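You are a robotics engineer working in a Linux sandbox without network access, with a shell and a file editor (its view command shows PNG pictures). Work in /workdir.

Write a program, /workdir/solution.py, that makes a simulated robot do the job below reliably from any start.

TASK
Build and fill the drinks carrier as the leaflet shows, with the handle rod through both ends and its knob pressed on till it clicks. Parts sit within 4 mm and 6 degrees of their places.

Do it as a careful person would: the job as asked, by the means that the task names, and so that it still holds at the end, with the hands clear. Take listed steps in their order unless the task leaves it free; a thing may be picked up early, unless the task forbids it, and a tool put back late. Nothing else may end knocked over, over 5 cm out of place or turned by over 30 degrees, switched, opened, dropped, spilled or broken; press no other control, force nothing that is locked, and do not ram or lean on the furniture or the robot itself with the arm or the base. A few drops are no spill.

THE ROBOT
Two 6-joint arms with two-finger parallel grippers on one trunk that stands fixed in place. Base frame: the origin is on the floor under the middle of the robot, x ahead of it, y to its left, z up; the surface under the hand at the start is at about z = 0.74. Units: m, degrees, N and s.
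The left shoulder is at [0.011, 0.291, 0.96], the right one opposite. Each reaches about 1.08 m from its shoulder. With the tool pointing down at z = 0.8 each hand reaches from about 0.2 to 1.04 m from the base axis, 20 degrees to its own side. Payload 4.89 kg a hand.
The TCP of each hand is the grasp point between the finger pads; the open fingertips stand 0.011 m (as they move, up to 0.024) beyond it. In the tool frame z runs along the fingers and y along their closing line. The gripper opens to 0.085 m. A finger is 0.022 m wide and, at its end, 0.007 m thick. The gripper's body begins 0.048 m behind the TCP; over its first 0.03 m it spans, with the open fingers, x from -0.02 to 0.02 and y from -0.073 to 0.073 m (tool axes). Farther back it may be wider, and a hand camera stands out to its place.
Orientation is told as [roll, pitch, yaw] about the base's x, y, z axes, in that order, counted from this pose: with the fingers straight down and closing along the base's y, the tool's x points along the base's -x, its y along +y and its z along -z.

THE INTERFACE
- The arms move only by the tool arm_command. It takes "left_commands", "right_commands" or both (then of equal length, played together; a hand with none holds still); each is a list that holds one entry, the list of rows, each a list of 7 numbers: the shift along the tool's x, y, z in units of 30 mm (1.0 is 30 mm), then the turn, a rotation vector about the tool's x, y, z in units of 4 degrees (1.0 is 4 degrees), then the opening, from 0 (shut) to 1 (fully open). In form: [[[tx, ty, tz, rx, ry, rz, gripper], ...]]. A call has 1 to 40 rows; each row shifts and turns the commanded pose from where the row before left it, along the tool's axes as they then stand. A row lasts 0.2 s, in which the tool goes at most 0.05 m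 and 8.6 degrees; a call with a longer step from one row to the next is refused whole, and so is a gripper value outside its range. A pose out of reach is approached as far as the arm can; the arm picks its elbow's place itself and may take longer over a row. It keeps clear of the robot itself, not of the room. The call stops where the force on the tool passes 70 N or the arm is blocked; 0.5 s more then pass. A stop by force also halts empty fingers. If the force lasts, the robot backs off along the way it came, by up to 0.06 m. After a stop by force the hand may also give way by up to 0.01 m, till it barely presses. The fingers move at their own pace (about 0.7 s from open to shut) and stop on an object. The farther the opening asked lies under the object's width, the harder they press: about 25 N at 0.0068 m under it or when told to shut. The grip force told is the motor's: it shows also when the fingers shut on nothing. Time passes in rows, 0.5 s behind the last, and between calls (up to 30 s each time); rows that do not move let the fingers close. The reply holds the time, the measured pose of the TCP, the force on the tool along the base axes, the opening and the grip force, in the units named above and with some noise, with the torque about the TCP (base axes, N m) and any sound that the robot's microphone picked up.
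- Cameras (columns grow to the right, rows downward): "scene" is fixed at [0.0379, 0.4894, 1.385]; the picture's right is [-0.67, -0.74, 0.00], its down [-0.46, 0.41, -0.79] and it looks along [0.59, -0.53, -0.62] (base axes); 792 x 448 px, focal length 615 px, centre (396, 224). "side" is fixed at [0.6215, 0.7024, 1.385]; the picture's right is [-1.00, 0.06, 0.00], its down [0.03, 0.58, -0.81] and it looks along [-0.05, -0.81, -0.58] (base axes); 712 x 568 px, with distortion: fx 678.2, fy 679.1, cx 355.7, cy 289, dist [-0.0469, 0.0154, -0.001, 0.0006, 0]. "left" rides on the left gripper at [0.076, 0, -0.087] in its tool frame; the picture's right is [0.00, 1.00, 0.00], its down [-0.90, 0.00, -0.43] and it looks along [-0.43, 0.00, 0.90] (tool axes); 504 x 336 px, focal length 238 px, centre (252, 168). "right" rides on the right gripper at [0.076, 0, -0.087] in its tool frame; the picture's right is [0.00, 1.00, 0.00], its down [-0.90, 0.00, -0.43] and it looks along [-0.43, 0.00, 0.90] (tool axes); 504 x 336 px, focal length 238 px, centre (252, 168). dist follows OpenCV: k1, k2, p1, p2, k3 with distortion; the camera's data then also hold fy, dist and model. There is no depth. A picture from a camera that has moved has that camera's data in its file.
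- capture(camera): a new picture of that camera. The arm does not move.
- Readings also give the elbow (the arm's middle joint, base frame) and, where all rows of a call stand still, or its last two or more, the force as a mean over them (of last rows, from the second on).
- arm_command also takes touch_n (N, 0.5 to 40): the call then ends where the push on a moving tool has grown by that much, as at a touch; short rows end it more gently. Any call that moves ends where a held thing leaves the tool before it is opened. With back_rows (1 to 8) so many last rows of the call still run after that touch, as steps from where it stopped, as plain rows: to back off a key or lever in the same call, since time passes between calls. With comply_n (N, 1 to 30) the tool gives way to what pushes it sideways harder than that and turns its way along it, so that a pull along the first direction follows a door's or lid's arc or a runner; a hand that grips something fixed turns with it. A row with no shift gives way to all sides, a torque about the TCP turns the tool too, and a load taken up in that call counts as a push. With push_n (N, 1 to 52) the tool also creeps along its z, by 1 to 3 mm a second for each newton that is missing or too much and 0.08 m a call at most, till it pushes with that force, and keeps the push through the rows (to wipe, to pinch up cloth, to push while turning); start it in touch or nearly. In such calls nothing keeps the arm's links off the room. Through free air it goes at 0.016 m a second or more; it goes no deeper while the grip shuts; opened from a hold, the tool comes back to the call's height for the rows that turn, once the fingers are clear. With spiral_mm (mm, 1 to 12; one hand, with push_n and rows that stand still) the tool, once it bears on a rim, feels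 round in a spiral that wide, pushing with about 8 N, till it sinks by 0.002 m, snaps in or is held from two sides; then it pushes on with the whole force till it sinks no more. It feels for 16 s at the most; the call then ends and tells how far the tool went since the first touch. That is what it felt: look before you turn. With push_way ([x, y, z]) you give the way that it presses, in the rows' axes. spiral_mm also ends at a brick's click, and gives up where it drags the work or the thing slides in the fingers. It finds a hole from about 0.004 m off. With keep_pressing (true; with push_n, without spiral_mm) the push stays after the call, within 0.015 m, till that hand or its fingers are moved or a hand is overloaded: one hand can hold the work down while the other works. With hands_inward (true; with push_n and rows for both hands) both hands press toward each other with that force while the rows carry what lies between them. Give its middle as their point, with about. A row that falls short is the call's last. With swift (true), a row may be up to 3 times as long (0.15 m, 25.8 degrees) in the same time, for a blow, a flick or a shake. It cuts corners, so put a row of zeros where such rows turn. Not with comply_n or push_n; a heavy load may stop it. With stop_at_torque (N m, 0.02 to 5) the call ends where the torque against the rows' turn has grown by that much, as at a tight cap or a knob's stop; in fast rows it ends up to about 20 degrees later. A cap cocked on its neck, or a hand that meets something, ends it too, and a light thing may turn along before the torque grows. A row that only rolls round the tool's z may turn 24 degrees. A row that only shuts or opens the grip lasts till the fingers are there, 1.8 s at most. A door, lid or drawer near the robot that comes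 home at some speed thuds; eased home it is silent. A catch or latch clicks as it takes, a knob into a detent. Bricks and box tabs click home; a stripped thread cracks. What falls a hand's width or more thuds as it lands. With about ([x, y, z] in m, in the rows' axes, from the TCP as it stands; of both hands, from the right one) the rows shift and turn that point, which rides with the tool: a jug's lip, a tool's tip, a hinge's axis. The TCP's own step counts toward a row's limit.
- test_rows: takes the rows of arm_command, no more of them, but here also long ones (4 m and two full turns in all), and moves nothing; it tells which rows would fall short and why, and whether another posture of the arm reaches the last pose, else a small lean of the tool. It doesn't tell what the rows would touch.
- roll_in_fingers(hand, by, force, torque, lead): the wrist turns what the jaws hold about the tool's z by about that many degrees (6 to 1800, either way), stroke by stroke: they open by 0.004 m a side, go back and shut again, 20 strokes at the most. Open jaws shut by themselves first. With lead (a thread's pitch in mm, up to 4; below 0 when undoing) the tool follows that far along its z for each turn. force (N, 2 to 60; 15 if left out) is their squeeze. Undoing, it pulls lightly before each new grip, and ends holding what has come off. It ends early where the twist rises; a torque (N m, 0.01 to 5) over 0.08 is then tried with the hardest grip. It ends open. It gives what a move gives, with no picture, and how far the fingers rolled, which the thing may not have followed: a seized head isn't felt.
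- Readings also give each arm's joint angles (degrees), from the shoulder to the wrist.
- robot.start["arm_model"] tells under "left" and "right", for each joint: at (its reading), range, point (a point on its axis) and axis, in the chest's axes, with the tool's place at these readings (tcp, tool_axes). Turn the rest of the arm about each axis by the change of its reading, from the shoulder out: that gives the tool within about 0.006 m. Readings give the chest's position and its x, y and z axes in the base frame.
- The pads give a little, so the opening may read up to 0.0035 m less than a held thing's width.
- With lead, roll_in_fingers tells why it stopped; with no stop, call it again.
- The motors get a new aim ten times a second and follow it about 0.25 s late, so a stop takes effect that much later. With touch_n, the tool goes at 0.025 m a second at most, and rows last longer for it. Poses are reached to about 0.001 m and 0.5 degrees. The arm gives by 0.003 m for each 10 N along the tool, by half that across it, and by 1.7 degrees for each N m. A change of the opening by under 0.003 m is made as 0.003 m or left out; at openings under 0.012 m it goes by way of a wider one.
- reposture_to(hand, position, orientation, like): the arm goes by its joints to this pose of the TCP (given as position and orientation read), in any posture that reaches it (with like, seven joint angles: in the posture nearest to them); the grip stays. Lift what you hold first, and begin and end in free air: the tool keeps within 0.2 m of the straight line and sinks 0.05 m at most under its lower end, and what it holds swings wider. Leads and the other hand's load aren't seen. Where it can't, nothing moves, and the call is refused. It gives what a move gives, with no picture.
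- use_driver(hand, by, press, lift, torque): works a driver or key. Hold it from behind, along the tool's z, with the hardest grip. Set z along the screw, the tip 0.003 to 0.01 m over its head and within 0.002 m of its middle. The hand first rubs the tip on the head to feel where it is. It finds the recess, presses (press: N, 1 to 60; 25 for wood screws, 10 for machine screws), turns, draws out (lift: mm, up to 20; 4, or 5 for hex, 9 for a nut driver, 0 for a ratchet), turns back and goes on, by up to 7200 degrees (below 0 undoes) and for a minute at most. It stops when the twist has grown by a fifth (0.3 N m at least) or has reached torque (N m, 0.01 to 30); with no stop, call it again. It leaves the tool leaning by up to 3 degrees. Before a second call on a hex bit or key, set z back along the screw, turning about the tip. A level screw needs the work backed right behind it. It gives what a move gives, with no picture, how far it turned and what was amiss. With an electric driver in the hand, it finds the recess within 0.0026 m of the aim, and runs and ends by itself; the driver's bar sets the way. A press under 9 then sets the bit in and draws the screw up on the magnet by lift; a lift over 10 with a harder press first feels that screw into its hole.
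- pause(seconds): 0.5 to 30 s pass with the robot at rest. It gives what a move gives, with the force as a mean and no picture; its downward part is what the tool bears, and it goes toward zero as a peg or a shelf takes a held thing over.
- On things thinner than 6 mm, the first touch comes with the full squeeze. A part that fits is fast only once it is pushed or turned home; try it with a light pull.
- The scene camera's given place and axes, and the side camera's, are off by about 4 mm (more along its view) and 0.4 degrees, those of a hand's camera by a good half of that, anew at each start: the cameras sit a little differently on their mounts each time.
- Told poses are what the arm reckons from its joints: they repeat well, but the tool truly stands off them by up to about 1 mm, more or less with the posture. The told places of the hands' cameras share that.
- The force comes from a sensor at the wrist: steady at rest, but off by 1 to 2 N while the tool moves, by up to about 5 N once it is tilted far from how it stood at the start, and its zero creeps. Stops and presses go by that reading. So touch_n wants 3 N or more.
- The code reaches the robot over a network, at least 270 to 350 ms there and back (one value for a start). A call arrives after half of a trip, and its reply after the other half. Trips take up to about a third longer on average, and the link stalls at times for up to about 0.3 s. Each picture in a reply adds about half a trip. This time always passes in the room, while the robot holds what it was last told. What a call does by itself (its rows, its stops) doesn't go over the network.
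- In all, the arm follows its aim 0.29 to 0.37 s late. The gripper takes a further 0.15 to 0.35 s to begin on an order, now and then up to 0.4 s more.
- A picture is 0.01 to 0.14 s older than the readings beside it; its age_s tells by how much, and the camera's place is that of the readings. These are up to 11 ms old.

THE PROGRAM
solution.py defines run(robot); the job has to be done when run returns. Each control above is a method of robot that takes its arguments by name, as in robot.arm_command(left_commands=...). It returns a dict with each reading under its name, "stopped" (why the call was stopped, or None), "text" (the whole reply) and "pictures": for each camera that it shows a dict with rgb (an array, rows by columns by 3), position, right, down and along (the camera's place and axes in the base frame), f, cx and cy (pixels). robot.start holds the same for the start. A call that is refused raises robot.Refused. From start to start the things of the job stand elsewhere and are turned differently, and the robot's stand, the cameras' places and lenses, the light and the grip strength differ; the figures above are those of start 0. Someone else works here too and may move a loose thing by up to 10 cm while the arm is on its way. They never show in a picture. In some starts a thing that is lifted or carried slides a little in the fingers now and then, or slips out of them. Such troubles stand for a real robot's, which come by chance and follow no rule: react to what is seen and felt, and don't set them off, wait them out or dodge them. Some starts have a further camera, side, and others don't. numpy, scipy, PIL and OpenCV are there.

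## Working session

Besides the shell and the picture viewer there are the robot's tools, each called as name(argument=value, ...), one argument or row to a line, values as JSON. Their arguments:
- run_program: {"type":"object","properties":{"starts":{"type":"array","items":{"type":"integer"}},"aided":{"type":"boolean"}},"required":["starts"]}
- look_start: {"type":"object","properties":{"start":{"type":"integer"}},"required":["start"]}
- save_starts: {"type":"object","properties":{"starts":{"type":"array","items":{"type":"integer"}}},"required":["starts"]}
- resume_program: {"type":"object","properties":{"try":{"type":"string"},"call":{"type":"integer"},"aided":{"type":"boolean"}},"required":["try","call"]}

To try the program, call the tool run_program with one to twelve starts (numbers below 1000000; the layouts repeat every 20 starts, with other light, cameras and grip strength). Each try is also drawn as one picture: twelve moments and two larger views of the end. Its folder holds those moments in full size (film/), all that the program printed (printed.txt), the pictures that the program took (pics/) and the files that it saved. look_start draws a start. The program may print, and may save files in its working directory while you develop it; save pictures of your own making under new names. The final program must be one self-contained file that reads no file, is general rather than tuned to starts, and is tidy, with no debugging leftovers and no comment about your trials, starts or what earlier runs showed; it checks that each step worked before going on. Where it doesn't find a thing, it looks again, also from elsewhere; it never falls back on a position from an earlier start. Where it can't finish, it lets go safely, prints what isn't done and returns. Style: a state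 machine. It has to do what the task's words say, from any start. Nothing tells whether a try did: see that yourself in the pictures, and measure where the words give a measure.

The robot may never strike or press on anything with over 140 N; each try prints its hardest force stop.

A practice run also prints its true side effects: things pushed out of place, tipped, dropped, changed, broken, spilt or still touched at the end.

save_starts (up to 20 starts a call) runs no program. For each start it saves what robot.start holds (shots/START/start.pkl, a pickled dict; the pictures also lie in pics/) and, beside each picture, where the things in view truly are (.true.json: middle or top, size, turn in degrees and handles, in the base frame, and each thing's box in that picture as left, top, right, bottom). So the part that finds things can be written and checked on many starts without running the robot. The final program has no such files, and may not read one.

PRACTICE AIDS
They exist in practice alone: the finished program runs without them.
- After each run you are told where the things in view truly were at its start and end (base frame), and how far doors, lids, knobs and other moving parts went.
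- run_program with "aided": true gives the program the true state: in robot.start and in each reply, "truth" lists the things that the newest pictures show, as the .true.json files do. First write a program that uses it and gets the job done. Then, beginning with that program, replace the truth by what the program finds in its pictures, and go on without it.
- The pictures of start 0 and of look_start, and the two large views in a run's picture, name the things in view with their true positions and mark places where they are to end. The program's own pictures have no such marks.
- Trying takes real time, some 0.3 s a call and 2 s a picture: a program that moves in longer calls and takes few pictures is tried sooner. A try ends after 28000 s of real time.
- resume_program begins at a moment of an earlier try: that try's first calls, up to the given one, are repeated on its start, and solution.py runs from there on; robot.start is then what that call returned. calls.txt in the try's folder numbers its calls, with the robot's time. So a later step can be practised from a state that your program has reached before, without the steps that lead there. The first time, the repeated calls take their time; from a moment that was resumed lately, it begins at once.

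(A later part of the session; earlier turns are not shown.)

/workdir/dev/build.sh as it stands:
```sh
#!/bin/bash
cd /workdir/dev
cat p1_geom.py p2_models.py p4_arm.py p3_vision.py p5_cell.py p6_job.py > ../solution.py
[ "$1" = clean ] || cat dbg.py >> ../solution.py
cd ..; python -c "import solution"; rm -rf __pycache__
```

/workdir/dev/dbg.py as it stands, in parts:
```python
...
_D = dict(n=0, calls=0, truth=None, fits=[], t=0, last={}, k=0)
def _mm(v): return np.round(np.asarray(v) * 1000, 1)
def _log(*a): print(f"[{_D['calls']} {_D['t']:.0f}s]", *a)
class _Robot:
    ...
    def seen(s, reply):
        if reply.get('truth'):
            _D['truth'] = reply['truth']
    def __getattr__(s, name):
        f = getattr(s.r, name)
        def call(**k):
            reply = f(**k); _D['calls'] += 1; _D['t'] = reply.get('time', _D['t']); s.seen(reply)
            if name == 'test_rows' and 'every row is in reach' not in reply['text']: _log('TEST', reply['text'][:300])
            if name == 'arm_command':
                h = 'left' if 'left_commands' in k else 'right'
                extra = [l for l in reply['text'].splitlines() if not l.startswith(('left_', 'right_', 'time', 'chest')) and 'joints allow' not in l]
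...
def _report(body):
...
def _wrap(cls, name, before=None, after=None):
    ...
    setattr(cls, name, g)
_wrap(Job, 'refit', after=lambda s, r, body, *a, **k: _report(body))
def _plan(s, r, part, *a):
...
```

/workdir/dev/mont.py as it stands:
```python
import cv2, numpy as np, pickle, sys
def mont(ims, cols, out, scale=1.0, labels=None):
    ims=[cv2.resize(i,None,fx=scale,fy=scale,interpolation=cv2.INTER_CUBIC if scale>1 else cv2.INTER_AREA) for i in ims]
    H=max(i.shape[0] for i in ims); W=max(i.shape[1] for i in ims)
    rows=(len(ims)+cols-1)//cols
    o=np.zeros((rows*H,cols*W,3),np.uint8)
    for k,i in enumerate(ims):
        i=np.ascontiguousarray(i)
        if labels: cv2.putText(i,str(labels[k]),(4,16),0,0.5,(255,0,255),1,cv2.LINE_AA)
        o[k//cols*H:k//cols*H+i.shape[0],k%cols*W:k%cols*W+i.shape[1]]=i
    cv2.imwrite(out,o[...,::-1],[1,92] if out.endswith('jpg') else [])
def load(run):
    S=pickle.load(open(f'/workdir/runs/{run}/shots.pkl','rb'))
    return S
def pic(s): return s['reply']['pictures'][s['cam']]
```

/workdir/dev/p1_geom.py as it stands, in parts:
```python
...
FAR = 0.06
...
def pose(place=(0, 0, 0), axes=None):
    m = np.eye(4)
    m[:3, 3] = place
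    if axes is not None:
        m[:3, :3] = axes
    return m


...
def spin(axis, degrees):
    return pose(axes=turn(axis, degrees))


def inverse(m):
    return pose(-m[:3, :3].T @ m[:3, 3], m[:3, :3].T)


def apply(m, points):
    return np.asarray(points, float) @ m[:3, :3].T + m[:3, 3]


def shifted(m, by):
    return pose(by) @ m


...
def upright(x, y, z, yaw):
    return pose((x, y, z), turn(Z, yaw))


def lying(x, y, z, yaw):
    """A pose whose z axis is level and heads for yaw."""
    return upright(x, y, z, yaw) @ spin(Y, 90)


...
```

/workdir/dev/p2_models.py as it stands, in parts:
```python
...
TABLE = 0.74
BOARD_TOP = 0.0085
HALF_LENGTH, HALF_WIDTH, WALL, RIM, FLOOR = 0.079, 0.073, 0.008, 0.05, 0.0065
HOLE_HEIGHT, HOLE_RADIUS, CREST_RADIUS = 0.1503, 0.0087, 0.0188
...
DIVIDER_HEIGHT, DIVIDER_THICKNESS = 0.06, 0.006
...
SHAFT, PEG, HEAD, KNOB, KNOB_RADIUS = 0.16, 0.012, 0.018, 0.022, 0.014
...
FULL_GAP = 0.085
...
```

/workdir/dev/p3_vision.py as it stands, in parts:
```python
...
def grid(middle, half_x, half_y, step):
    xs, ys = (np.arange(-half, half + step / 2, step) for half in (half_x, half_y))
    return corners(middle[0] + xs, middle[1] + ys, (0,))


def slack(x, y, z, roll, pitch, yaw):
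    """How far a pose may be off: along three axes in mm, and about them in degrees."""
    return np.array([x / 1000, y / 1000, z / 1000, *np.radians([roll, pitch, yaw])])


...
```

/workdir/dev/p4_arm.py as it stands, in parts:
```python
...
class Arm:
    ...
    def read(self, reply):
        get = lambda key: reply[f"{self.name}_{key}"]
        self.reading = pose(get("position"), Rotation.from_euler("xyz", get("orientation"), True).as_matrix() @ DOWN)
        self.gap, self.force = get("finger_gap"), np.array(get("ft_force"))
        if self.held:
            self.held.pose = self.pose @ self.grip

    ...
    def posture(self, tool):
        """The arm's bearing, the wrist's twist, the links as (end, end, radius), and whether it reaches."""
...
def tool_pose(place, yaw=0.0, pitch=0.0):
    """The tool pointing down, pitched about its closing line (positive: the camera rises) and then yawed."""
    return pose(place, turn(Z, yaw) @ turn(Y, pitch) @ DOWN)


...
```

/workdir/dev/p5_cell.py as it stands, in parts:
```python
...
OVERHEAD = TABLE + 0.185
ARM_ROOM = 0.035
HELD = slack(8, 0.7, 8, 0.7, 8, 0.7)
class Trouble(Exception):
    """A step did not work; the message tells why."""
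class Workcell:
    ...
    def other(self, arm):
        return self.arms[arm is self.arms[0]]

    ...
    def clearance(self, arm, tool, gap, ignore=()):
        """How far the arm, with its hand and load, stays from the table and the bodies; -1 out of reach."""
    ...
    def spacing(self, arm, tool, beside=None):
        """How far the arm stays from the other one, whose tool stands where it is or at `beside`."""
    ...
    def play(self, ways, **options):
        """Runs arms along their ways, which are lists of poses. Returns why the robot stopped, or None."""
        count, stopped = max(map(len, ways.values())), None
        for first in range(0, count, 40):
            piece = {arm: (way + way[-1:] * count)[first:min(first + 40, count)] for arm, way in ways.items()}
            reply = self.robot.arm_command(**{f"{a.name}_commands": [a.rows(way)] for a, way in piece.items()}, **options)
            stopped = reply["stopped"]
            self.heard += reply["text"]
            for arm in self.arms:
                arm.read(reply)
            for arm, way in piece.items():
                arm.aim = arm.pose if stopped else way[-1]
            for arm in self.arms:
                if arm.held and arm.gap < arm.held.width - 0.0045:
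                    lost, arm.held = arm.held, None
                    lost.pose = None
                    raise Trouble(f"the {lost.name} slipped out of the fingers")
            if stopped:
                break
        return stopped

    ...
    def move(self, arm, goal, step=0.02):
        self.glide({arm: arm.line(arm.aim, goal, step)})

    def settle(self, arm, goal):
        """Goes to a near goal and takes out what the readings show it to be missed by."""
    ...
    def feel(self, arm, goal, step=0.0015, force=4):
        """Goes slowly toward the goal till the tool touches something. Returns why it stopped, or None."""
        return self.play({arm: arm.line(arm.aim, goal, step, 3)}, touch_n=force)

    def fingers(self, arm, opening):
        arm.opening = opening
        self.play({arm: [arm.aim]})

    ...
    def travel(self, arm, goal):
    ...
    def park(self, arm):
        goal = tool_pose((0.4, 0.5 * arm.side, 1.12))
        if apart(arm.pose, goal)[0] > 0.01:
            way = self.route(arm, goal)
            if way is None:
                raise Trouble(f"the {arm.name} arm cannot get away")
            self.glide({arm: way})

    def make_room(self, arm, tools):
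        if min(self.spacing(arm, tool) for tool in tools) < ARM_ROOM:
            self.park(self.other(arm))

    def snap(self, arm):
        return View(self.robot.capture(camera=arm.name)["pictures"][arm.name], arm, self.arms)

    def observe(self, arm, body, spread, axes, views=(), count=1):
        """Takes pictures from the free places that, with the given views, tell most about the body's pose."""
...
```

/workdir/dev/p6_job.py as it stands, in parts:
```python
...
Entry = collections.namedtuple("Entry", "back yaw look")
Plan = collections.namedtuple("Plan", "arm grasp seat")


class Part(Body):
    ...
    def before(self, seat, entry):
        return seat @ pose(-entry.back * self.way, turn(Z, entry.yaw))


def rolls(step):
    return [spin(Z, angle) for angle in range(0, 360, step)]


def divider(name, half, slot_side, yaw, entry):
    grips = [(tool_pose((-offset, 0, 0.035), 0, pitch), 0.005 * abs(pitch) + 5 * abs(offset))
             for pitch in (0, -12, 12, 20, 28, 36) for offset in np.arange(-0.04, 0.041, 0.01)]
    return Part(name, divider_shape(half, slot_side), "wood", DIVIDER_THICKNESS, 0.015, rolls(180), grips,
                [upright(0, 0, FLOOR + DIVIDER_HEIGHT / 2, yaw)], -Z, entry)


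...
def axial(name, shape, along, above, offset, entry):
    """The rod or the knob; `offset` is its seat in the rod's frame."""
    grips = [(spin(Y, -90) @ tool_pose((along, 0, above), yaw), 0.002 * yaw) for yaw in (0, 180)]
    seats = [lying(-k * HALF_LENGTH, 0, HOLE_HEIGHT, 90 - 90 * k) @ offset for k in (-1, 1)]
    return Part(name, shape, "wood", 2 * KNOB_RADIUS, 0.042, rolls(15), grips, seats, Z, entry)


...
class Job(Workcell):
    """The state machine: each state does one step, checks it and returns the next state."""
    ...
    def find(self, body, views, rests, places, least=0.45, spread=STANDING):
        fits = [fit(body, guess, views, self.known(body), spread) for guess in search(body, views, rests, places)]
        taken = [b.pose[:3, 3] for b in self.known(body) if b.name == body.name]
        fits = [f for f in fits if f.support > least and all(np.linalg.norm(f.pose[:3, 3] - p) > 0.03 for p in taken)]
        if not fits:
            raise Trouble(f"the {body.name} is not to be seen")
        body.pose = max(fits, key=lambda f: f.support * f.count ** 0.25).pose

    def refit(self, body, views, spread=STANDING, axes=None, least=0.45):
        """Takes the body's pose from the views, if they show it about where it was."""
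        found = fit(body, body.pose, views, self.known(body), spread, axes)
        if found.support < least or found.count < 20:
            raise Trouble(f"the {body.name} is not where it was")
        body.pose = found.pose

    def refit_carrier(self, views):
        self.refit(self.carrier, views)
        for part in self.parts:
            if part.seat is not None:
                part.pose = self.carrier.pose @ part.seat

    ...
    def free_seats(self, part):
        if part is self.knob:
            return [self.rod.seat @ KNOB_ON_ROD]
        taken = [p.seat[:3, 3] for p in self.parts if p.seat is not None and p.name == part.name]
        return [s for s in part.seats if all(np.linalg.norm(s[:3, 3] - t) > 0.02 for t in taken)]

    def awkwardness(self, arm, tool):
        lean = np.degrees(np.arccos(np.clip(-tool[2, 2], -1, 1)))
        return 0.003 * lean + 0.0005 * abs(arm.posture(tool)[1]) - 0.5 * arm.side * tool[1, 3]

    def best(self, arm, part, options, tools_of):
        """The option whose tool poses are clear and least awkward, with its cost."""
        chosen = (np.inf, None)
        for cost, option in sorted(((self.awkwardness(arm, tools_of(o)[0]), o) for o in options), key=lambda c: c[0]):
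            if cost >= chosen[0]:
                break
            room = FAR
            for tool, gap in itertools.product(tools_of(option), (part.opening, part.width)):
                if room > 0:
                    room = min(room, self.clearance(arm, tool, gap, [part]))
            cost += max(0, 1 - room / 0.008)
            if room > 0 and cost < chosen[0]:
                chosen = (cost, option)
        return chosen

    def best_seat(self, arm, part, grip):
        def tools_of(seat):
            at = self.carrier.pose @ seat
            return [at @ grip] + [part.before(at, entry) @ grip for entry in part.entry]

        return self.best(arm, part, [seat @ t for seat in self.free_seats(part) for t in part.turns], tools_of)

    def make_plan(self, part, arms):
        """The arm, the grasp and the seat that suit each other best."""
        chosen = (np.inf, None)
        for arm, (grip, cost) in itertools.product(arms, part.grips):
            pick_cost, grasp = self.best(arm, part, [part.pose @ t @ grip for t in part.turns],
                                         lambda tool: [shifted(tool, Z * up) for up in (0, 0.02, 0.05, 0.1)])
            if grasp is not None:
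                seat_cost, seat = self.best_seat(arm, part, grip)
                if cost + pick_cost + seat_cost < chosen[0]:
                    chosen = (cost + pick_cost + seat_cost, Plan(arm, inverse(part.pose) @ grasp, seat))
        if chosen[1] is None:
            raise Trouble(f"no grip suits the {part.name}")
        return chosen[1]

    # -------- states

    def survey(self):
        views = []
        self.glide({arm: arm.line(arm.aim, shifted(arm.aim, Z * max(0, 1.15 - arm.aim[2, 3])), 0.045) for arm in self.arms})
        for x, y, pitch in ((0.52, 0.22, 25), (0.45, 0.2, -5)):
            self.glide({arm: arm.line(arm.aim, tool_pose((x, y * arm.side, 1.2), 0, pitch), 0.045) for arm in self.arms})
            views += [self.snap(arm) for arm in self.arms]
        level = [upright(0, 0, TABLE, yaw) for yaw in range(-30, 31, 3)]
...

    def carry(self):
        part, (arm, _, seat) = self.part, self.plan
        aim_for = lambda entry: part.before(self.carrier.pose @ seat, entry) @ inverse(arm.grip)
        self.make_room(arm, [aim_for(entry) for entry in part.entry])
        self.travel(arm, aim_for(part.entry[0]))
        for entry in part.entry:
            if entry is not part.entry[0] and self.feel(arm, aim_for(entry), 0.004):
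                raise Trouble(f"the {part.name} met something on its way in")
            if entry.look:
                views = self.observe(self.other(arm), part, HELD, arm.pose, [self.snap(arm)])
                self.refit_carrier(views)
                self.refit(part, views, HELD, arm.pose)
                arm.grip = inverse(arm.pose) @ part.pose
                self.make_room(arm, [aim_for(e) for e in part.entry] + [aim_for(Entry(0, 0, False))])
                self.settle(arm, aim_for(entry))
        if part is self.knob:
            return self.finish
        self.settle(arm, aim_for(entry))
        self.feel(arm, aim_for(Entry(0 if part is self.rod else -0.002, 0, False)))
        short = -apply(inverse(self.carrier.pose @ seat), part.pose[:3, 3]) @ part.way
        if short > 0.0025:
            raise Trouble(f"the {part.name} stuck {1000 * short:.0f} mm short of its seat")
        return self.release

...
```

```bash
cd /workdir/dev; python - <<'E'
s=open('p6_job.py').read()
a=s.index('    def awkwardness'); b=s.index('    # -------- states')
s=s[:a]+'''    def awkwardness(self, arm, tool):
        lean = np.degrees(np.arccos(np.clip(-tool[2, 2], -1, 1)))
        if lean > 62:
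            return np.inf
        return 0.003 * lean + 0.0005 * abs(arm.posture(tool)[1]) + 0.5 * (0.6 - arm.side * tool[1, 3])

    def tightness(self, arm, tools, gaps, ignore):
        """A cost that grows as the hand comes near to things at these tool poses."""
        room = FAR
        for tool, gap in itertools.product(tools, gaps):
            room = min(room, self.clearance(arm, tool, gap, ignore))
            if room <= 0:
                return np.inf
        return max(0, 1 - room / 0.007)

    def backing(self, arm, beside):
        """The cost and the tool pose for shut fingers behind the rod's head, with the other tool at `beside`."""
        rod = self.carrier.pose @ self.rod.seat
        tools = [rod @ roll @ spin(Y, -90) @ tool_pose((-HEAD - 0.011, 0, 0.01), yaw) for roll in rolls(15) for yaw in (0, 180)]
        for cost, tool in sorted(((self.awkwardness(arm, tool), tool) for tool in tools), key=lambda c: c[0]):
            away = shifted(tool, -0.02 * rod[:3, 2])
            if cost < np.inf and self.tightness(arm, (tool, away), (0,), [self.rod]) == 0 \\
                    and min(self.spacing(arm, t, b) for t in (tool, away) for b in beside) > ARM_ROOM + 0.015:
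                return cost, tool
        return np.inf, None

    def make_plan(self, part, arms):
        """The arm, the grasp and the seat that suit each other best; a part in the hand keeps its grip."""
        holder = next((arm for arm in arms if arm.held is part), None)
        grips = [(inverse(holder.grip), 0)] if holder else part.grips
        seats = [seat @ t for seat in self.free_seats(part) for t in part.turns]
        gaps = part.opening, part.width

        @functools.cache
        def pick_cost(arm, i, j):
            tool = part.pose @ part.turns[j] @ grips[i][0]
            return 0 if holder else self.tightness(arm, [shifted(tool, Z * up) for up in (0, 0.02, 0.05, 0.1)], gaps, [part])

        @functools.cache
        def seat_cost(arm, i, k):
            tools = [part.before(self.carrier.pose @ seats[k], entry) @ grips[i][0] for entry in [SEATED] + part.entry]
            cost = self.tightness(arm, tools, gaps, [part])
            return cost + (self.backing(self.other(arm), tools)[0] if part is self.knob and cost < np.inf else 0)

        options = []
        for arm, (i, (grip, cost)) in itertools.product(arms, enumerate(grips)):
            picks = [0] if holder else [self.awkwardness(arm, part.pose @ t @ grip) for t in part.turns]
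            places = [self.awkwardness(arm, self.carrier.pose @ seat @ grip) for seat in seats]
            options += [(cost + a + b, arm, i, j, k) for j, a in enumerate(picks) for k, b in enumerate(places)]
        least, plan = np.inf, None
        for cost, arm, i, j, k in sorted(options, key=lambda option: option[0]):
            if cost >= least:
                break
            cost += pick_cost(arm, i, j)
            if cost < least and cost + seat_cost(arm, i, k) < least:
                least, plan = cost + seat_cost(arm, i, k), Plan(arm, part.turns[j] @ grips[i][0], seats[k])
        if plan is None:
            raise Trouble(f"no grip suits the {part.name}")
        return plan

'''+s[b:]
s=s.replace('''Plan = collections.namedtuple("Plan", "arm grasp seat")
''','''Plan = collections.namedtuple("Plan", "arm grasp seat")
SEATED = Entry(0, 0, False)
''')
s=s.replace("0.005 * abs(pitch) + 5 * abs(offset)","0.003 * abs(pitch) + 8 * abs(offset)")
s=s.replace("lying(-k * HALF_LENGTH, 0, HOLE_HEIGHT, 90","lying(-k * HALF_LENGTH, 0, HOLE_HEIGHT - 0.0003, 90")
a=s.index('    def carry(self)')
s=s[:a]+'''    def aim_for(self, entry):
        return self.part.before(self.carrier.pose @ self.plan.seat, entry) @ inverse(self.plan.arm.grip)

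    def shortfall(self):
        return -apply(inverse(self.carrier.pose @ self.plan.seat), self.part.pose[:3, 3]) @ self.part.way

    def carry(self):
        part, arm = self.part, self.plan.arm
        self.make_room(arm, [self.aim_for(entry) for entry in part.entry])
        self.travel(arm, self.aim_for(part.entry[0]))
        for entry in part.entry:
            if entry is not part.entry[0] and self.feel(arm, self.aim_for(entry), 0.004):
                raise Trouble(f"the {part.name} met something on its way in")
            if entry.look:
                views = self.observe(self.other(arm), part, HELD, arm.pose, [self.snap(arm)])
                self.refit_carrier(views)
                self.refit(part, views, HELD, arm.pose)
                arm.grip = inverse(arm.pose) @ part.pose
                self.make_room(arm, [self.aim_for(e) for e in part.entry + [SEATED]])
                self.settle(arm, self.aim_for(entry))
        return self.back_rod if part is self.knob else self.insert

    def insert(self):
        part, arm = self.part, self.plan.arm
        self.settle(arm, self.aim_for(part.entry[-1]))
        self.feel(arm, self.aim_for(Entry(0 if part is self.rod else -0.002, 0, False)))
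        if self.shortfall() > 0.0025:
            raise Trouble(f"the {part.name} stuck {1000 * self.shortfall():.0f} mm short of its seat")
        return self.release

    def back_rod(self):
        arm = self.other(self.plan.arm)
        tool = self.backing(arm, [self.plan.arm.pose, self.aim_for(SEATED)])[1]
        if tool is None:
            raise Trouble("no hand can get behind the rod")
        self.fingers(arm, 0)
        away = shifted(tool, -0.015 * self.rod.pose[:3, 2])
        self.travel(arm, away)
        self.settle(arm, away)
        self.feel(arm, tool, 0.001)
        return self.press

    def press(self):
        arm = self.plan.arm
        backer, axis = self.other(arm), self.rod.pose[:3, 2]
        self.feel(arm, self.aim_for(SEATED), 0.001)
        self.heard = ""
        for _ in range(10):
            print("short", self.shortfall(), arm.force, backer.force, arm.force @ axis, backer.force @ axis)
            if "click" in self.heard or arm.force @ axis > 35:
                break
            self.play({arm: [shifted(arm.aim, -0.001 * axis)] * 3, backer: [shifted(backer.aim, 0.0005 * axis)] * 3})
        self.play({a: [shifted(a.pose, k * 0.001 * axis)] * 2 for a, k in ((arm, 1), (backer, -1))})
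        self.move(backer, shifted(backer.aim, -0.015 * axis))
        return self.release

    def release(self):
        part, (arm, _, seat) = self.part, self.plan
        arm.held = None
        self.fingers(arm, part.opening)
        self.move(arm, shifted(arm.pose, Z * max(0.08, OVERHEAD + 0.04 - arm.pose[2, 3])), 0.015)
        self.fingers(arm, FULL_GAP)
        part.seat = seat
        views = [self.snap(arm)]
        self.refit_carrier(views)
        self.refit(part, views, slack(3, 3, 3, 3, 3, 3))
        return self.choose

    def recover(self):
        part = self.part
        if part is None or any(arm.held for arm in self.arms):
            return None
        part.tries += 1
        if part.tries > 3:
            return None
        arm = min(self.arms, key=lambda a: np.linalg.norm(a.pose[:3, 3] - part.pose[:3, 3]))
        self.fingers(arm, part.opening)
        self.move(arm, shifted(arm.pose, Z * max(0, 1.05 - arm.pose[2, 3])))
        self.fingers(arm, FULL_GAP)
        views = [self.snap(arm)]
        self.move(arm, shifted(arm.pose, Z * 0.1))
        views += [self.snap(arm)]
        rests = [upright(0, 0, TABLE + BOARD_TOP + DIVIDER_HEIGHT / 2, yaw) for yaw in range(0, 180, 5)] if "divider" in part.name \\
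            else [pose((0, 0, TABLE + BOARD_TOP))] if "bottle" in part.name else [lying(0, 0, TABLE + 0.031, yaw) for yaw in range(0, 360, 5)]
        self.find(part, views, rests, grid(part.pose[:3, 3], 0.12, 0.12, 0.004), 0.6)
        return self.fetch

    def finish(self):
        for arm in self.arms:
            self.park(arm)
        return None


def run(robot):
    job = Job(robot)
    state = job.survey
    while state:
        try:
            state = state()
        except Trouble as trouble:
            print(trouble)
            state = None if state == job.recover else job.recover
'''
open('p6_job.py','w').write(s)
s=open('p5_cell.py').read()
s=s.replace("                    lost.pose = None\n","")
open('p5_cell.py','w').write(s)
s=open('dbg.py').read()
s=s.replace("_wrap(Job, 'refit',","_wrap(Job, 'find', after=lambda s, r, body, *a, **k: s.part and _D['fits'] and _report(body))\n_wrap(Job, 'refit',")
s=s.replace("def _log(*a): print(f\"[{_D['calls']} {_D['t']:.0f}s]\", *a)","""_LOG = open('log.txt', 'w', buffering=1)
_print = print
def print(*a): _print(*a); _log('PRINT', *a)
def _log(*a): _print(f"[{_D['calls']} {_D['t']:.0f}s]", *a, file=_LOG)""")
s=s.replace("""            _D['truth'] = reply['truth']
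""","""            _D['truth'] = reply['truth']
            for t in reply['truth']:
                old = _D['last'].setdefault(t['name'], [])
                key = (*t['centre'], t['tilt'])
                if old and not any(np.abs(np.subtract(o, key)[:3]).max() < .0015 and abs(o[3] - key[3]) < 2 for o in old):
                    _log('      truth', t['name'], t['centre'], 'yaw', t['yaw'], 'tilt', t['tilt']); old.append(key)
                elif not old: old.append(key)
""")
open('dbg.py','w').write(s)
E
./build.sh; python t_plan.py 0 2 4 5 8 9 14 15 17
```

```text
0  | short r 29/6 o-0 l0 | long  l 26/7 o-30 l20 | handl l 5/3 o-6 l0 | end k r 1/4 o-19 l0 7s
2  | short r 29/6 o-0 l0 | long  l 26/7 o-30 l20 | handl r 5/3 o-6 l0 | end k l 1/4 o-19 l0 5s
4  | short r 29/6 o-0 l0 | long  l 26/7 o-30 l20 | handl l 5/3 o-6 l0 | end k r 1/4 o-19 l0 6s
5  | short r 29/6 o-0 l0 | long  l 23/7 o-30 l20 | handl r 5/3 o-6 l0 | end k r 1/4 o-19 l0 6s
8  | short r 29/6 o-0 l0 | long  l 26/7 o-30 l20 | handl l 5/3 o-6 l0 | end k r 1/4 o-19 l0 6s
9  | short r 29/6 o-0 l0 | long  l 14/7 o-30 l20 | handl l 5/3 o-6 l0 | end k r 1/4 o-19 l0 7s
14  | short r 29/6 o-0 l0 | long  l 8/5 o-30 l0 | handl l 5/3 o-6 l0 | end k r 1/4 o-19 l0 7s
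15  | short r 29/6 o-0 l0 | long  l 16/7 o-30 l20 | handl r 5/3 o-6 l0 | end k r 1/4 o-19 l0 6s
17  | short r 29/6 o-0 l0 | long  l 26/7 o-30 l20 | handl l 5/3 o-6 l0 | end k r 1/4 o-19 l0 6s
```

run_program(
  starts=[8],
  aided=true,
)

```text
start 8: the program ran to its end; ended at 160 s after 72 calls; force stops 0; side effects: none; picture: runs/008_start8/film.png
truly, at the start (base frame, m): drinks carrier middle [0.544, 0.008, 0.824], turned 0.0 degrees; short divider middle [0.611, -0.247, 0.779], turned -87.0 degrees; long divider middle [0.588, 0.277, 0.779], turned -81.0 degrees; zobo bottle middle [0.447, 0.344, 0.81], turned 177.0 degrees; zobo bottle middle [0.466, 0.25, 0.81], turned -37.0 degrees; kunu bottle middle [0.487, -0.206, 0.81], turned -140.0 degrees; kunu bottle middle [0.478, -0.315, 0.81], turned 29.0 degrees; handle rod middle [0.38, 0.243, 0.771], turned 9.0 degrees; end knob middle [0.397, -0.229, 0.771], turned 4.0 degrees; handle board middle [0.48, 0.259, 0.754], turned -81.0 degrees; knob board middle [0.501, -0.254, 0.753], turned -87.0 degrees; carrier leaflet middle [0.798, 0.219, 0.873], turned -85.0 degrees
truly, at the end (base frame, m): drinks carrier middle [0.544, 0.009, 0.824], turned 0.0 degrees; short divider middle [0.475, -0.098, 0.743], turned -11.0 degrees; long divider middle [0.588, 0.277, 0.779], turned -81.0 degrees; zobo bottle middle [0.447, 0.344, 0.81], turned 177.0 degrees; zobo bottle middle [0.466, 0.25, 0.81], turned -37.0 degrees; kunu bottle middle [0.487, -0.206, 0.81], turned -140.0 degrees; kunu bottle middle [0.479, -0.315, 0.81], turned 29.0 degrees; handle rod middle [0.38, 0.243, 0.771], turned 9.0 degrees; end knob middle [0.397, -0.229, 0.771], turned 4.0 degrees; knob board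 middle [0.501, -0.254, 0.753], turned -87.0 degrees; handle board middle [0.48, 0.259, 0.754], turned -81.0 degrees; carrier leaflet middle [0.798, 0.219, 0.873], turned -85.0 degrees
the short divider slipped out of the fingers
the short divider slipped out of the fingers
no grip suits the short divider
no grip suits the short divider
```

```bash
cd /workdir; cat runs/008_start8/log.txt | cut -c1-230; cat > dev/show.py <<'E'
import sys,glob; sys.path.insert(0,'/workdir/dev')
from mont import *
# show.py run  n n n ... : fit overlays, split into single views
run=glob.glob(f'/workdir/runs/{sys.argv[1]}')[0]; ims=[]; L=[]
for n in sys.argv[2:]:
    if n.startswith('p'):
        for f in sorted(glob.glob(f'{run}/pics/{int(n[1:]):03d}_*.png')): ims.append(cv2.resize((255*(cv2.imread(f)[...,::-1]/255.)**.75).astype(np.uint8),(630,420))); L.append(f.split('/')[-1])
        continue
    n,_,only=n.partition(':')
    im=cv2.imread(f'{run}/f{int(n):03d}.jpg')[...,::-1]
    for i,k in enumerate(range(0,im.shape[1],630)):
        if not only or str(i) in only: ims.append(im[:,k:k+630]); L.append(n)
mont(ims,min(3,len(ims)) if len(ims)!=4 else 2,'/workdir/tmp/a.jpg',1.0 if len(ims)<7 else .85,L)
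E
ls runs/008_start8/pics | tr '\n' ' '
```

```text
[0 0s]       truth zobo bottle [0.466, 0.25, 0.81] yaw -37.0 tilt 0
[0 0s]       truth kunu bottle [0.478, -0.315, 0.81] yaw 29.0 tilt 0
[0 0s] SURVEY  cpu 0
[7 7s] CALIBRATE  cpu 10
[33 74s] FETCH short divider cpu 13
[33 74s]   plan right grasp [-0.  0. 35.] [ 0.  -0.   0.  93.2] room 28.8 seat [ 0.   0.  36.5]
[35 82s]   fit#0 short divider 0.92/172 moved [ 2.5 -0.3  0. ] [ 0.  -0.   0.3] err [0.1 1.3 0. ] tilt 0
[35 82s]   plan right grasp [-0.  0. 35.] [ 0.  -0.   0.  93.5] room 28.8 seat [ 0.   0.  36.5]
[37 86s]   fit#1 short divider 0.93/327 moved [-0.4 -0.1 -0. ] [-0.   0.  -0.1] err [0.2 1.  0. ] tilt 0
[41 94s]   move right {'touch_n': 4} F [-0.6, 0.6, 0.8] gap 0.0145 
[43 98s]       truth short divider [0.611, -0.25, 0.779] yaw -87.0 tilt 0
[43 98s]   move right {} F [-0.5, -0.1, -0.5] gap 0.0 stopped in row 7 (right hand): the held thing left the tool; the commanded pose is now the measured one
[43 98s] PRINT the short divider slipped out of the fingers
[43 98s] RECOVER short divider cpu 14
[49 107s]   fit#2 short divider 0.54/339 moved [ 1.2 -1.9  0. ] [-0.   0.   1.6] err [18.4  4.6 -0.5] tilt 0
[49 107s] FETCH short divider cpu 15
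[49 107s]   plan right grasp [-0.  0. 35.] [ 0.  -0.   0.  93.6] room 28.3 seat [ 0.   0.  36.5]
[51 112s]   fit#3 short divider 0.92/172 moved [-2.1 -0.2  0. ] [-0.   0.  -0.2] err [ 0.4  1.8 -0.5] tilt 0
[51 112s]   plan right grasp [-0.  0. 35.] [ 0.  -0.   0.  93.4] room 28.3 seat [ 0.   0.  36.5]
[53 117s]   fit#4 short divider 0.92/327 moved [-0.5  0.2 -0. ] [-0.  -0.   0.1] err [ 0.2  1.3 -0.5] tilt 0
[55 122s]   move right {'touch_n': 4} F [-0.3, 0.4, 0.2] gap 0.0151 
[57 126s]       truth short divider [0.611, -0.25, 0.819] yaw -86.0 tilt 0
[57 126s] CARRY short divider cpu 17
[58 130s]       truth short divider [0.554, -0.104, 0.808] yaw -64.0 tilt 76
[58 130s]   move right {} F [-0.3, 0.7, -0.2] gap 0.0 heard: thud | stopped in row 15 (right hand): the held thing left the tool; the commanded pose is now the measured one
[58 130s] PRINT the short divider slipped out of the fingers
[58 130s] RECOVER short divider cpu 17
[59 132s]       truth short divider [0.475, -0.098, 0.743] yaw -11.0 tilt 90
[64 138s]   fit#5 short divider 0.71/260 moved [18.8  0.3  0. ] [ 0.  -0.   0.8] err [69.3 37.1 35.5] tilt 90
[64 138s] FETCH short divider cpu 18
[64 138s] PRINT no grip suits the short divider
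[64 138s] RECOVER short divider cpu 20
[70 150s]   fit#6 short divider 0.50/347 moved [ 3.5 -5.1  0. ] [0.  0.  1.5] err [69.7 44.7 35.5] tilt 90
[70 150s] FETCH short divider cpu 21
[70 150s]   plan right grasp [-30.   0.  35.] [-0.  -0.   0.   0.6] room 2.7 seat [ 0.   0.  36.5]
[72 160s]   fit#7 short divider 0.77/117 moved [-13.4   1.    0. ] [ 0.  -0.   0.5] err [63.8 37.6 35.5] tilt 90
[72 160s] PRINT no grip suits the short divider
[72 160s] RECOVER short divider cpu 24
000_left.json 000_left.png 000_right.json 000_right.png 000_scene.json 000_scene.png 000_side.json 000_side.png 003_left.json 003_left.png 004_right.json 004_right.png 007_left.json 007_left.png 008_right.json 008_right.png 014_left.json 014_left.png 018_left.json 018_left.png 022_left.json 022_left.png 026_left.json 026_left.png 032_right.json 032_right.png 036_right.json 036_right.png 040_right.json 040_right.png 044_right.json 044_right.png 047_right.json 047_right.png 049_right.json 049_right.png 062_right.json 062_right.png 065_right.json 065_right.png 068_right.json 068_right.png 070_right.json 070_right.png 082_right.json 082_right.png 084_right.json 084_right.png 089_right.json 089_right.png 091_right.json 091_right.png 094_right.json 094_right.png 
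```

run_program(
  starts=[1,3,6,12],
  aided=true,
)

```text
start 1: the program ran to its end; ended at 207 s after 82 calls; force stops 0; side effects: tote long is still touched; picture: runs/009_start1/film.png
truly, at the start (base frame, m): drinks carrier middle [0.546, 0.021, 0.824], turned 98.0 degrees; short divider middle [0.592, -0.205, 0.779], turned -87.0 degrees; long divider middle [0.595, 0.31, 0.779], turned -90.0 degrees; zobo bottle middle [0.441, 0.345, 0.81], turned 84.0 degrees; zobo bottle middle [0.533, 0.261, 0.81], turned 115.0 degrees; kunu bottle middle [0.489, -0.162, 0.81], turned -87.0 degrees; kunu bottle middle [0.455, -0.239, 0.81], turned -179.0 degrees; handle rod middle [0.384, 0.311, 0.771], turned 0.0 degrees; end knob middle [0.378, -0.186, 0.771], turned 3.0 degrees; handle board middle [0.485, 0.31, 0.754], turned -90.0 degrees; knob board middle [0.482, -0.211, 0.753], turned -87.0 degrees; carrier leaflet middle [0.777, 0.296, 0.873], turned -97.0 degrees
truly, at the end (base frame, m): drinks carrier middle [0.545, 0.024, 0.824], turned 91.0 degrees; short divider middle [0.545, 0.024, 0.778], turned -179.0 degrees; long divider middle [0.546, 0.024, 0.823], turned 98.0 degrees; zobo bottle middle [0.441, 0.345, 0.81], turned 84.0 degrees; zobo bottle middle [0.533, 0.261, 0.81], turned 115.0 degrees; kunu bottle middle [0.489, -0.162, 0.81], turned -87.0 degrees; kunu bottle middle [0.455, -0.239, 0.81], turned -179.0 degrees; handle rod middle [0.384, 0.311, 0.771], turned 0.0 degrees; end knob middle [0.378, -0.186, 0.771], turned 3.0 degrees; knob board middle [0.482, -0.211, 0.753], turned -87.0 degrees; handle board middle [0.485, 0.31, 0.754], turned -90.0 degrees; carrier leaflet middle [0.777, 0.296, 0.873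], turned -97.0 degrees
the long divider stuck 45 mm short of its seat

start 3: the program ran to its end; ended at 298 s after 114 calls; force stops 0; side effects: tote zobo1 is still touched; picture: runs/009_start3/film.png
truly, at the start (base frame, m): drinks carrier middle [0.565, 0.03, 0.824], turned 120.0 degrees; short divider middle [0.633, -0.245, 0.779], turned -93.0 degrees; long divider middle [0.615, 0.268, 0.779], turned -96.0 degrees; zobo bottle middle [0.552, 0.308, 0.81], turned -18.0 degrees; zobo bottle middle [0.511, 0.231, 0.81], turned -96.0 degrees; kunu bottle middle [0.506, -0.202, 0.81], turned 175.0 degrees; kunu bottle middle [0.53, -0.288, 0.81], turned -93.0 degrees; handle rod middle [0.405, 0.291, 0.771], turned -6.0 degrees; end knob middle [0.423, -0.203, 0.771], turned -3.0 degrees; handle board middle [0.506, 0.279, 0.754], turned -96.0 degrees; knob board middle [0.523, -0.239, 0.753], turned -93.0 degrees; carrier leaflet middle [0.833, 0.249, 0.873], turned -106.0 degrees
truly, at the end (base frame, m): drinks carrier middle [0.563, 0.029, 0.824], turned 120.0 degrees; short divider middle [0.563, 0.029, 0.778], turned -150.0 degrees; long divider middle [0.562, 0.029, 0.778], turned 120.0 degrees; zobo bottle middle [0.552, 0.308, 0.81], turned -18.0 degrees; zobo bottle middle [0.514, 0.042, 0.809], turned -158.0 degrees; kunu bottle middle [0.506, -0.202, 0.81], turned 175.0 degrees; kunu bottle middle [0.53, -0.288, 0.81], turned -93.0 degrees; handle rod middle [0.405, 0.291, 0.771], turned -6.0 degrees; end knob middle [0.423, -0.203, 0.771], turned -3.0 degrees; handle board middle [0.506, 0.279, 0.754], turned -96.0 degrees; knob board middle [0.523, -0.239, 0.753], turned -93.0 degrees; carrier leaflet middle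 [0.833, 0.249, 0.873], turned -106.0 degrees
the zobo bottle stuck 6 mm short of its seat

start 6: the program ran to its end; ended at 97 s after 43 calls; force stops 0; side effects: tote cross is still touched; picture: runs/009_start6/film.png
truly, at the start (base frame, m): drinks carrier middle [0.547, 0.015, 0.824], turned 113.0 degrees; short divider middle [0.595, -0.244, 0.779], turned -80.0 degrees; long divider middle [0.58, 0.277, 0.779], turned -88.0 degrees; zobo bottle middle [0.436, 0.353, 0.81], turned 111.0 degrees; zobo bottle middle [0.509, 0.251, 0.81], turned -141.0 degrees; kunu bottle middle [0.513, -0.214, 0.81], turned 16.0 degrees; kunu bottle middle [0.489, -0.331, 0.81], turned 10.0 degrees; handle rod middle [0.369, 0.269, 0.771], turned 2.0 degrees; end knob middle [0.381, -0.25, 0.771], turned 10.0 degrees; carrier leaflet middle [0.815, 0.185, 0.873], turned -81.0 degrees; handle board middle [0.47, 0.272, 0.754], turned -88.0 degrees; knob board middle [0.487, -0.262, 0.753], turned -80.0 degrees
truly, at the end (base frame, m): drinks carrier middle [0.547, 0.015, 0.824], turned 113.0 degrees; short divider middle [0.595, -0.244, 0.819], turned -81.0 degrees; long divider middle [0.58, 0.277, 0.779], turned -88.0 degrees; zobo bottle middle [0.436, 0.353, 0.81], turned 111.0 degrees; zobo bottle middle [0.509, 0.251, 0.81], turned -141.0 degrees; kunu bottle middle [0.513, -0.214, 0.81], turned 16.0 degrees; kunu bottle middle [0.489, -0.331, 0.81], turned 10.0 degrees; handle rod middle [0.369, 0.269, 0.771], turned 2.0 degrees; end knob middle [0.381, -0.25, 0.771], turned 10.0 degrees; knob board middle [0.487, -0.262, 0.753], turned -80.0 degrees; handle board middle [0.47, 0.272, 0.754], turned -88.0 degrees
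there is no clear way for the right arm

start 12: the program ran to its end; ended at 131 s after 56 calls; force stops 0; side effects: tote cross is still touched; picture: runs/009_start12/film.png
truly, at the start (base frame, m): drinks carrier middle [0.491, 0.117, 0.824], turned -91.0 degrees; short divider middle [0.59, -0.141, 0.779], turned -87.0 degrees; long divider middle [0.584, 0.363, 0.779], turned -90.0 degrees; zobo bottle middle [0.442, 0.373, 0.81], turned -140.0 degrees; zobo bottle middle [0.522, 0.329, 0.81], turned 176.0 degrees; kunu bottle middle [0.52, -0.097, 0.81], turned 129.0 degrees; kunu bottle middle [0.522, -0.189, 0.81], turned -110.0 degrees; handle rod middle [0.373, 0.365, 0.771], turned 0.0 degrees; end knob middle [0.376, -0.122, 0.771], turned 3.0 degrees; handle board middle [0.474, 0.364, 0.754], turned -90.0 degrees; carrier leaflet middle [0.77, 0.331, 0.873], turned -83.0 degrees; knob board middle [0.48, -0.146, 0.753], turned -87.0 degrees
truly, at the end (base frame, m): drinks carrier middle [0.491, 0.117, 0.824], turned -90.0 degrees; short divider middle [0.49, 0.118, 0.779], turned 180.0 degrees; long divider middle [0.584, 0.363, 0.779], turned -90.0 degrees; zobo bottle middle [0.442, 0.373, 0.81], turned -140.0 degrees; zobo bottle middle [0.522, 0.329, 0.81], turned 176.0 degrees; kunu bottle middle [0.52, -0.097, 0.81], turned 129.0 degrees; kunu bottle middle [0.522, -0.189, 0.81], turned -110.0 degrees; handle rod middle [0.373, 0.365, 0.771], turned 0.0 degrees; end knob middle [0.376, -0.122, 0.771], turned 3.0 degrees; handle board middle [0.474, 0.364, 0.754], turned -90.0 degrees; knob board middle [0.48, -0.146, 0.753], turned -87.0 degrees; carrier leaflet middle [0.77, 0.331, 0.873], turned -83.0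 degrees
the short divider stuck 8 mm short of its seat
```

```bash
cd /workdir; for s in 1 3 12; do echo == $s; grep -v -E 'plan|^\[0 ' runs/009_start$s/log.txt | sed -n '/CARRY/,$p' | sed "s/; the commanded pose.*//" | cut -c1-200; done
```

```text
== 1
[43 99s] CARRY short divider cpu 12
[44 104s]       truth short divider [0.546, 0.022, 0.956] yaw -172.0 tilt 1
[48 110s]   fit#2 carrier 0.86/950 moved [-0.2  0.1  0. ] [0.  0.1 0.1] err [0.2 0.4 0.6] tilt 0
[48 110s]   fit#3 short divider 0.70/251 moved [-1.2 -0.6 -1.2] [-0.8 -0.3 -0.1] err [-1.  -0.9 -1.1] tilt 1
[50 114s]       truth short divider [0.547, 0.022, 0.958] yaw -172.0 tilt 1
[51 121s]       truth short divider [0.546, 0.021, 0.833] yaw -172.0 tilt 1
[51 121s]   move right {'touch_n': 4} F [0.7, 0.0, 0.1] gap 0.0059 
[51 121s] INSERT short divider cpu 13
[55 134s]       truth drinks carrier [0.546, 0.023, 0.824] yaw 98.0 tilt 0
[55 134s]       truth short divider [0.546, 0.023, 0.778] yaw -172.0 tilt 1
[55 134s]   move right {'touch_n': 4} F [0.3, -0.5, 0.6] gap 0.0059 stopped in row 38 (right hand): the force on the tool changed by as much as was asked
[55 134s] RELEASE short divider cpu 13
[59 142s]   fit#4 carrier 0.90/546 moved [1.8 0.1 0.1] [-0.   0.  -0.2] err [-0.1  0.2  0.7] tilt 0
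[59 142s]   fit#5 short divider 0.87/176 moved [-1.5  0.7  1.2] [-0.3 -1.1  0.1] err [-1.7 -0.3 -0.2] tilt 0
[59 142s] FETCH long divider cpu 14
[61 149s]   fit#6 long divider 0.81/160 moved [-5.5  1.1  0. ] [ 0.  -0.   0.1] err [ 0.1 -5.8  0. ] tilt 0
[63 155s]   fit#7 long divider 0.84/271 moved [ 5.2 -0.   0. ] [0. 0. 0.] err [ 0.1 -0.6  0.1] tilt 0
[67 164s]   move left {'touch_n': 4} F [-0.5, -0.6, 1.1] gap 0.0148 
[69 168s]       truth long divider [0.595, 0.31, 0.819] yaw -90.0 tilt 0
[69 168s] CARRY long divider cpu 18
[71 182s]       truth long divider [0.547, 0.023, 0.959] yaw 113.0 tilt 1
[73 184s]   fit#8 carrier 0.83/346 moved [-0.1 -0.4  0.2] [0.  0.  0.1] err [0.3 0.2 0.9] tilt 0
[73 184s]   fit#9 long divider 0.82/49 moved [ 0.4  0.7 -1.2] [ 0.4  2.6 -0.2] err [-0.1 -0.2 -0.4] tilt 1
[74 186s]       truth long divider [0.545, 0.023, 0.957] yaw 113.0 tilt 3
[77 196s]       truth long divider [0.545, 0.023, 0.848] yaw 113.0 tilt 4
[77 196s]   move left {'touch_n': 4} F [0.3, 0.1, 0.1] gap 0.0059 
[78 198s]   move left {'touch_n': 4} F [-0.6, 0.2, -0.9] gap 0.0059 
[78 198s] INSERT long divider cpu 19
[82 207s]       truth long divider [0.546, 0.024, 0.822] yaw 98.0 tilt 3
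[82 207s]   move left {'touch_n': 4} F [0.0, -0.3, 0.5] gap 0.0059 stopped in row 20 (left hand): the force on the tool changed by as much as was asked
[82 207s] PRINT the long divider stuck 45 mm short of its seat
[82 207s] RECOVER long divider cpu 19
== 3
[43 102s] CARRY short divider cpu 13
[44 107s]       truth short divider [0.564, 0.029, 0.96] yaw -150.0 tilt 0
[48 113s]   fit#2 carrier 0.86/981 moved [ 0.1 -0.   0. ] [-0.   0.  -0.1] err [-1.6 -0.8  0.6] tilt 0
[48 113s]   fit#3 short divider 0.73/225 moved [-1.1 -0.1  0.2] [-0.3  0.9 -0. ] err [-0.6 -0.6 -0.7] tilt 0
[49 115s]       truth short divider [0.565, 0.03, 0.956] yaw -150.0 tilt 1
[52 126s]       truth short divider [0.564, 0.029, 0.833] yaw -150.0 tilt 0
[52 126s]   move right {'touch_n': 4} F [0.0, 0.3, -0.6] gap 0.006 
[52 126s] INSERT short divider cpu 14
[54 129s]       truth short divider [0.564, 0.03, 0.831] yaw -150.0 tilt 0
[56 139s]       truth short divider [0.565, 0.03, 0.778] yaw -150.0 tilt 0
[56 139s]   move right {'touch_n': 4} F [0.5, 0.0, 0.3] gap 0.006 stopped in row 39 (right hand): the force on the tool changed by as much as was asked
[56 139s] RELEASE short divider cpu 14
[60 146s]   fit#4 carrier 0.91/546 moved [ 0.1 -0.  -0. ] [-0. -0. -0.] err [-1.6 -0.8  0.5] tilt 0
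[60 146s]   fit#5 short divider 0.87/170 moved [-1.   0.5  0.2] [-0.2 -1.2 -0.2] err [-2.9 -0.9 -1.3] tilt 0
[60 146s] FETCH long divider cpu 15
[62 157s]   fit#6 long divider 0.85/162 moved [1.  1.3 0. ] [ 0.  -0.   0.3] err [-0.6  0.1 -0.1] tilt 0
[64 163s]   fit#7 long divider 0.85/272 moved [ 0.1 -0.1  0. ] [ 0.  -0.   0.1] err [-0.5  0.2 -0.1] tilt 0
[68 171s]   move left {'touch_n': 4} F [-0.1, -1.1, -0.2] gap 0.0148 
[70 176s]       truth long divider [0.615, 0.269, 0.819] yaw -95.0 tilt 0
[70 176s] CARRY long divider cpu 18
[72 189s]       truth long divider [0.565, 0.03, 0.957] yaw 135.0 tilt 0
[76 195s]   fit#8 carrier 0.85/702 moved [-0.1 -0.1 -0.1] [-0.   0.   0.1] err [-1.5 -0.8  0.5] tilt 0
[76 195s]   fit#9 long divider 0.75/240 moved [-0.1  0.9 -1.3] [ 1.1 -0.   0.1] err [ 0.1  0.6 -0.6] tilt 0
[78 202s]       truth long divider [0.564, 0.028, 0.957] yaw 135.0 tilt 1
[81 212s]       truth long divider [0.565, 0.029, 0.85] yaw 135.0 tilt 1
[81 212s]   move left {'touch_n': 4} F [-1.9, 0.9, 0.7] gap 0.006 
[82 214s]   move left {'touch_n': 4} F [-1.3, 0.4, -0.1] gap 0.006 
[82 214s] INSERT long divider cpu 20
[86 228s]       truth long divider [0.563, 0.029, 0.79] yaw 120.0 tilt 1
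[86 228s]   move left {'touch_n': 4} F [-1.3, 1.0, 0.8] gap 0.006 
[87 231s]       truth drinks carrier [0.563, 0.029, 0.824] yaw 120.0 tilt 0
[87 231s]       truth short divider [0.563, 0.029, 0.778] yaw -150.0 tilt 0
[87 231s]       truth long divider [0.563, 0.029, 0.778] yaw 120.0 tilt 1
[87 231s]   move left {'touch_n': 4} F [-0.7, 1.3, 2.2] gap 0.006 stopped in row 10 (left hand): the force on the tool changed by as much as was asked
[87 231s] RELEASE long divider cpu 20
[91 238s]   fit#10 carrier 0.85/476 moved [-0.3  1.7  0. ] [0.  0.  0.2] err [-0.9 -0.9  0.5] tilt 0
[91 238s]   fit#11 long divider 0.82/126 moved [0.1 0.2 0.2] [ 0.1  0.1 -0.1] err [ 0.3 -0.8 -1.3] tilt 1
[91 238s] FETCH zobo bottle cpu 20
[93 243s]   fit#12 zobo bottle 0.67/124 moved [-0.6  0.2 -0.1] [-0.  0.  0.] err [-0.9 -1.2 -0.8] tilt 0
[95 247s]   fit#13 zobo bottle 0.67/248 moved [ 0.1 -0.  -0.1] [-0.  0. -0.] err [-0.8 -1.2 -0.9] tilt 0
[99 256s]   move left {'touch_n': 4} F [-0.6, 0.9, 0.2] gap 0.0464 
[101 260s]       truth zobo bottle [0.511, 0.231, 0.85] yaw -96.0 tilt 0
[101 260s] CARRY zobo bottle cpu 21
[102 265s]       truth zobo bottle [0.515, 0.044, 0.982] yaw -158.0 tilt 0
[106 271s]   fit#14 carrier 0.80/691 moved [0.3 0.6 0.2] [-0.   0.  -0.1] err [-1.6 -1.   0.8] tilt 0
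[106 271s]   fit#15 zobo bottle 0.59/224 moved [-1.5  0.5 -0.9] [ 0.2  0.1 -0. ] err [-1.2  1.1  4.7] tilt 0
[109 282s]       truth zobo bottle [0.514, 0.042, 0.874] yaw -158.0 tilt 0
[109 282s]   move left {'touch_n': 4} F [-0.3, 0.6, -1.5] gap 0.0296 
[109 282s] INSERT zobo bottle cpu 22
[113 295s]       truth zobo bottle [0.514, 0.042, 0.813] yaw -158.0 tilt 0
[113 295s]   move left {'touch_n': 4} F [-0.5, 1.0, -1.8] gap 0.0296 
[114 297s]       truth zobo bottle [0.514, 0.042, 0.809] yaw -158.0 tilt 0
[114 297s]   move left {'touch_n': 4} F [-0.7, 0.6, -2.2] gap 0.0296 stopped in row 6 (left hand): the force on the tool changed by as much as was asked
[114 297s] PRINT the zobo bottle stuck 6 mm short of its seat
[114 297s] RECOVER zobo bottle cpu 22
== 12
[43 95s] CARRY short divider cpu 12
[44 101s]       truth short divider [0.491, 0.116, 0.956] yaw 179.0 tilt 1
[48 107s]   fit#2 carrier 0.82/884 moved [ 0.3 -0.   0.1] [-0.1 -0.   0.1] err [-0.2  0.7  0.6] tilt 0
[48 107s]   fit#3 short divider 0.68/227 moved [-0.6  0.1 -1.6] [-0.2 -0.8 -0.1] err [-0.1  0.8  0.7] tilt 1
[52 119s]       truth short divider [0.492, 0.118, 0.826] yaw 179.0 tilt 1
[52 119s]   move right {'touch_n': 4} F [-0.1, 0.3, -0.2] gap 0.006 
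[52 119s] INSERT short divider cpu 13
[54 122s]       truth short divider [0.49, 0.117, 0.826] yaw 179.0 tilt 1
[56 131s]       truth short divider [0.49, 0.118, 0.779] yaw 180.0 tilt 1
[56 131s]   move right {'touch_n': 4} F [-0.2, 0.7, 0.8] gap 0.006 stopped in row 35 (right hand): the force on the tool changed by as much as was asked
[56 131s] PRINT the short divider stuck 8 mm short of its seat
[56 131s] RECOVER short divider cpu 13
```

```bash
cd /workdir; python dev/show.py 009_start3 3 9 15
```

```text
(no output)
```

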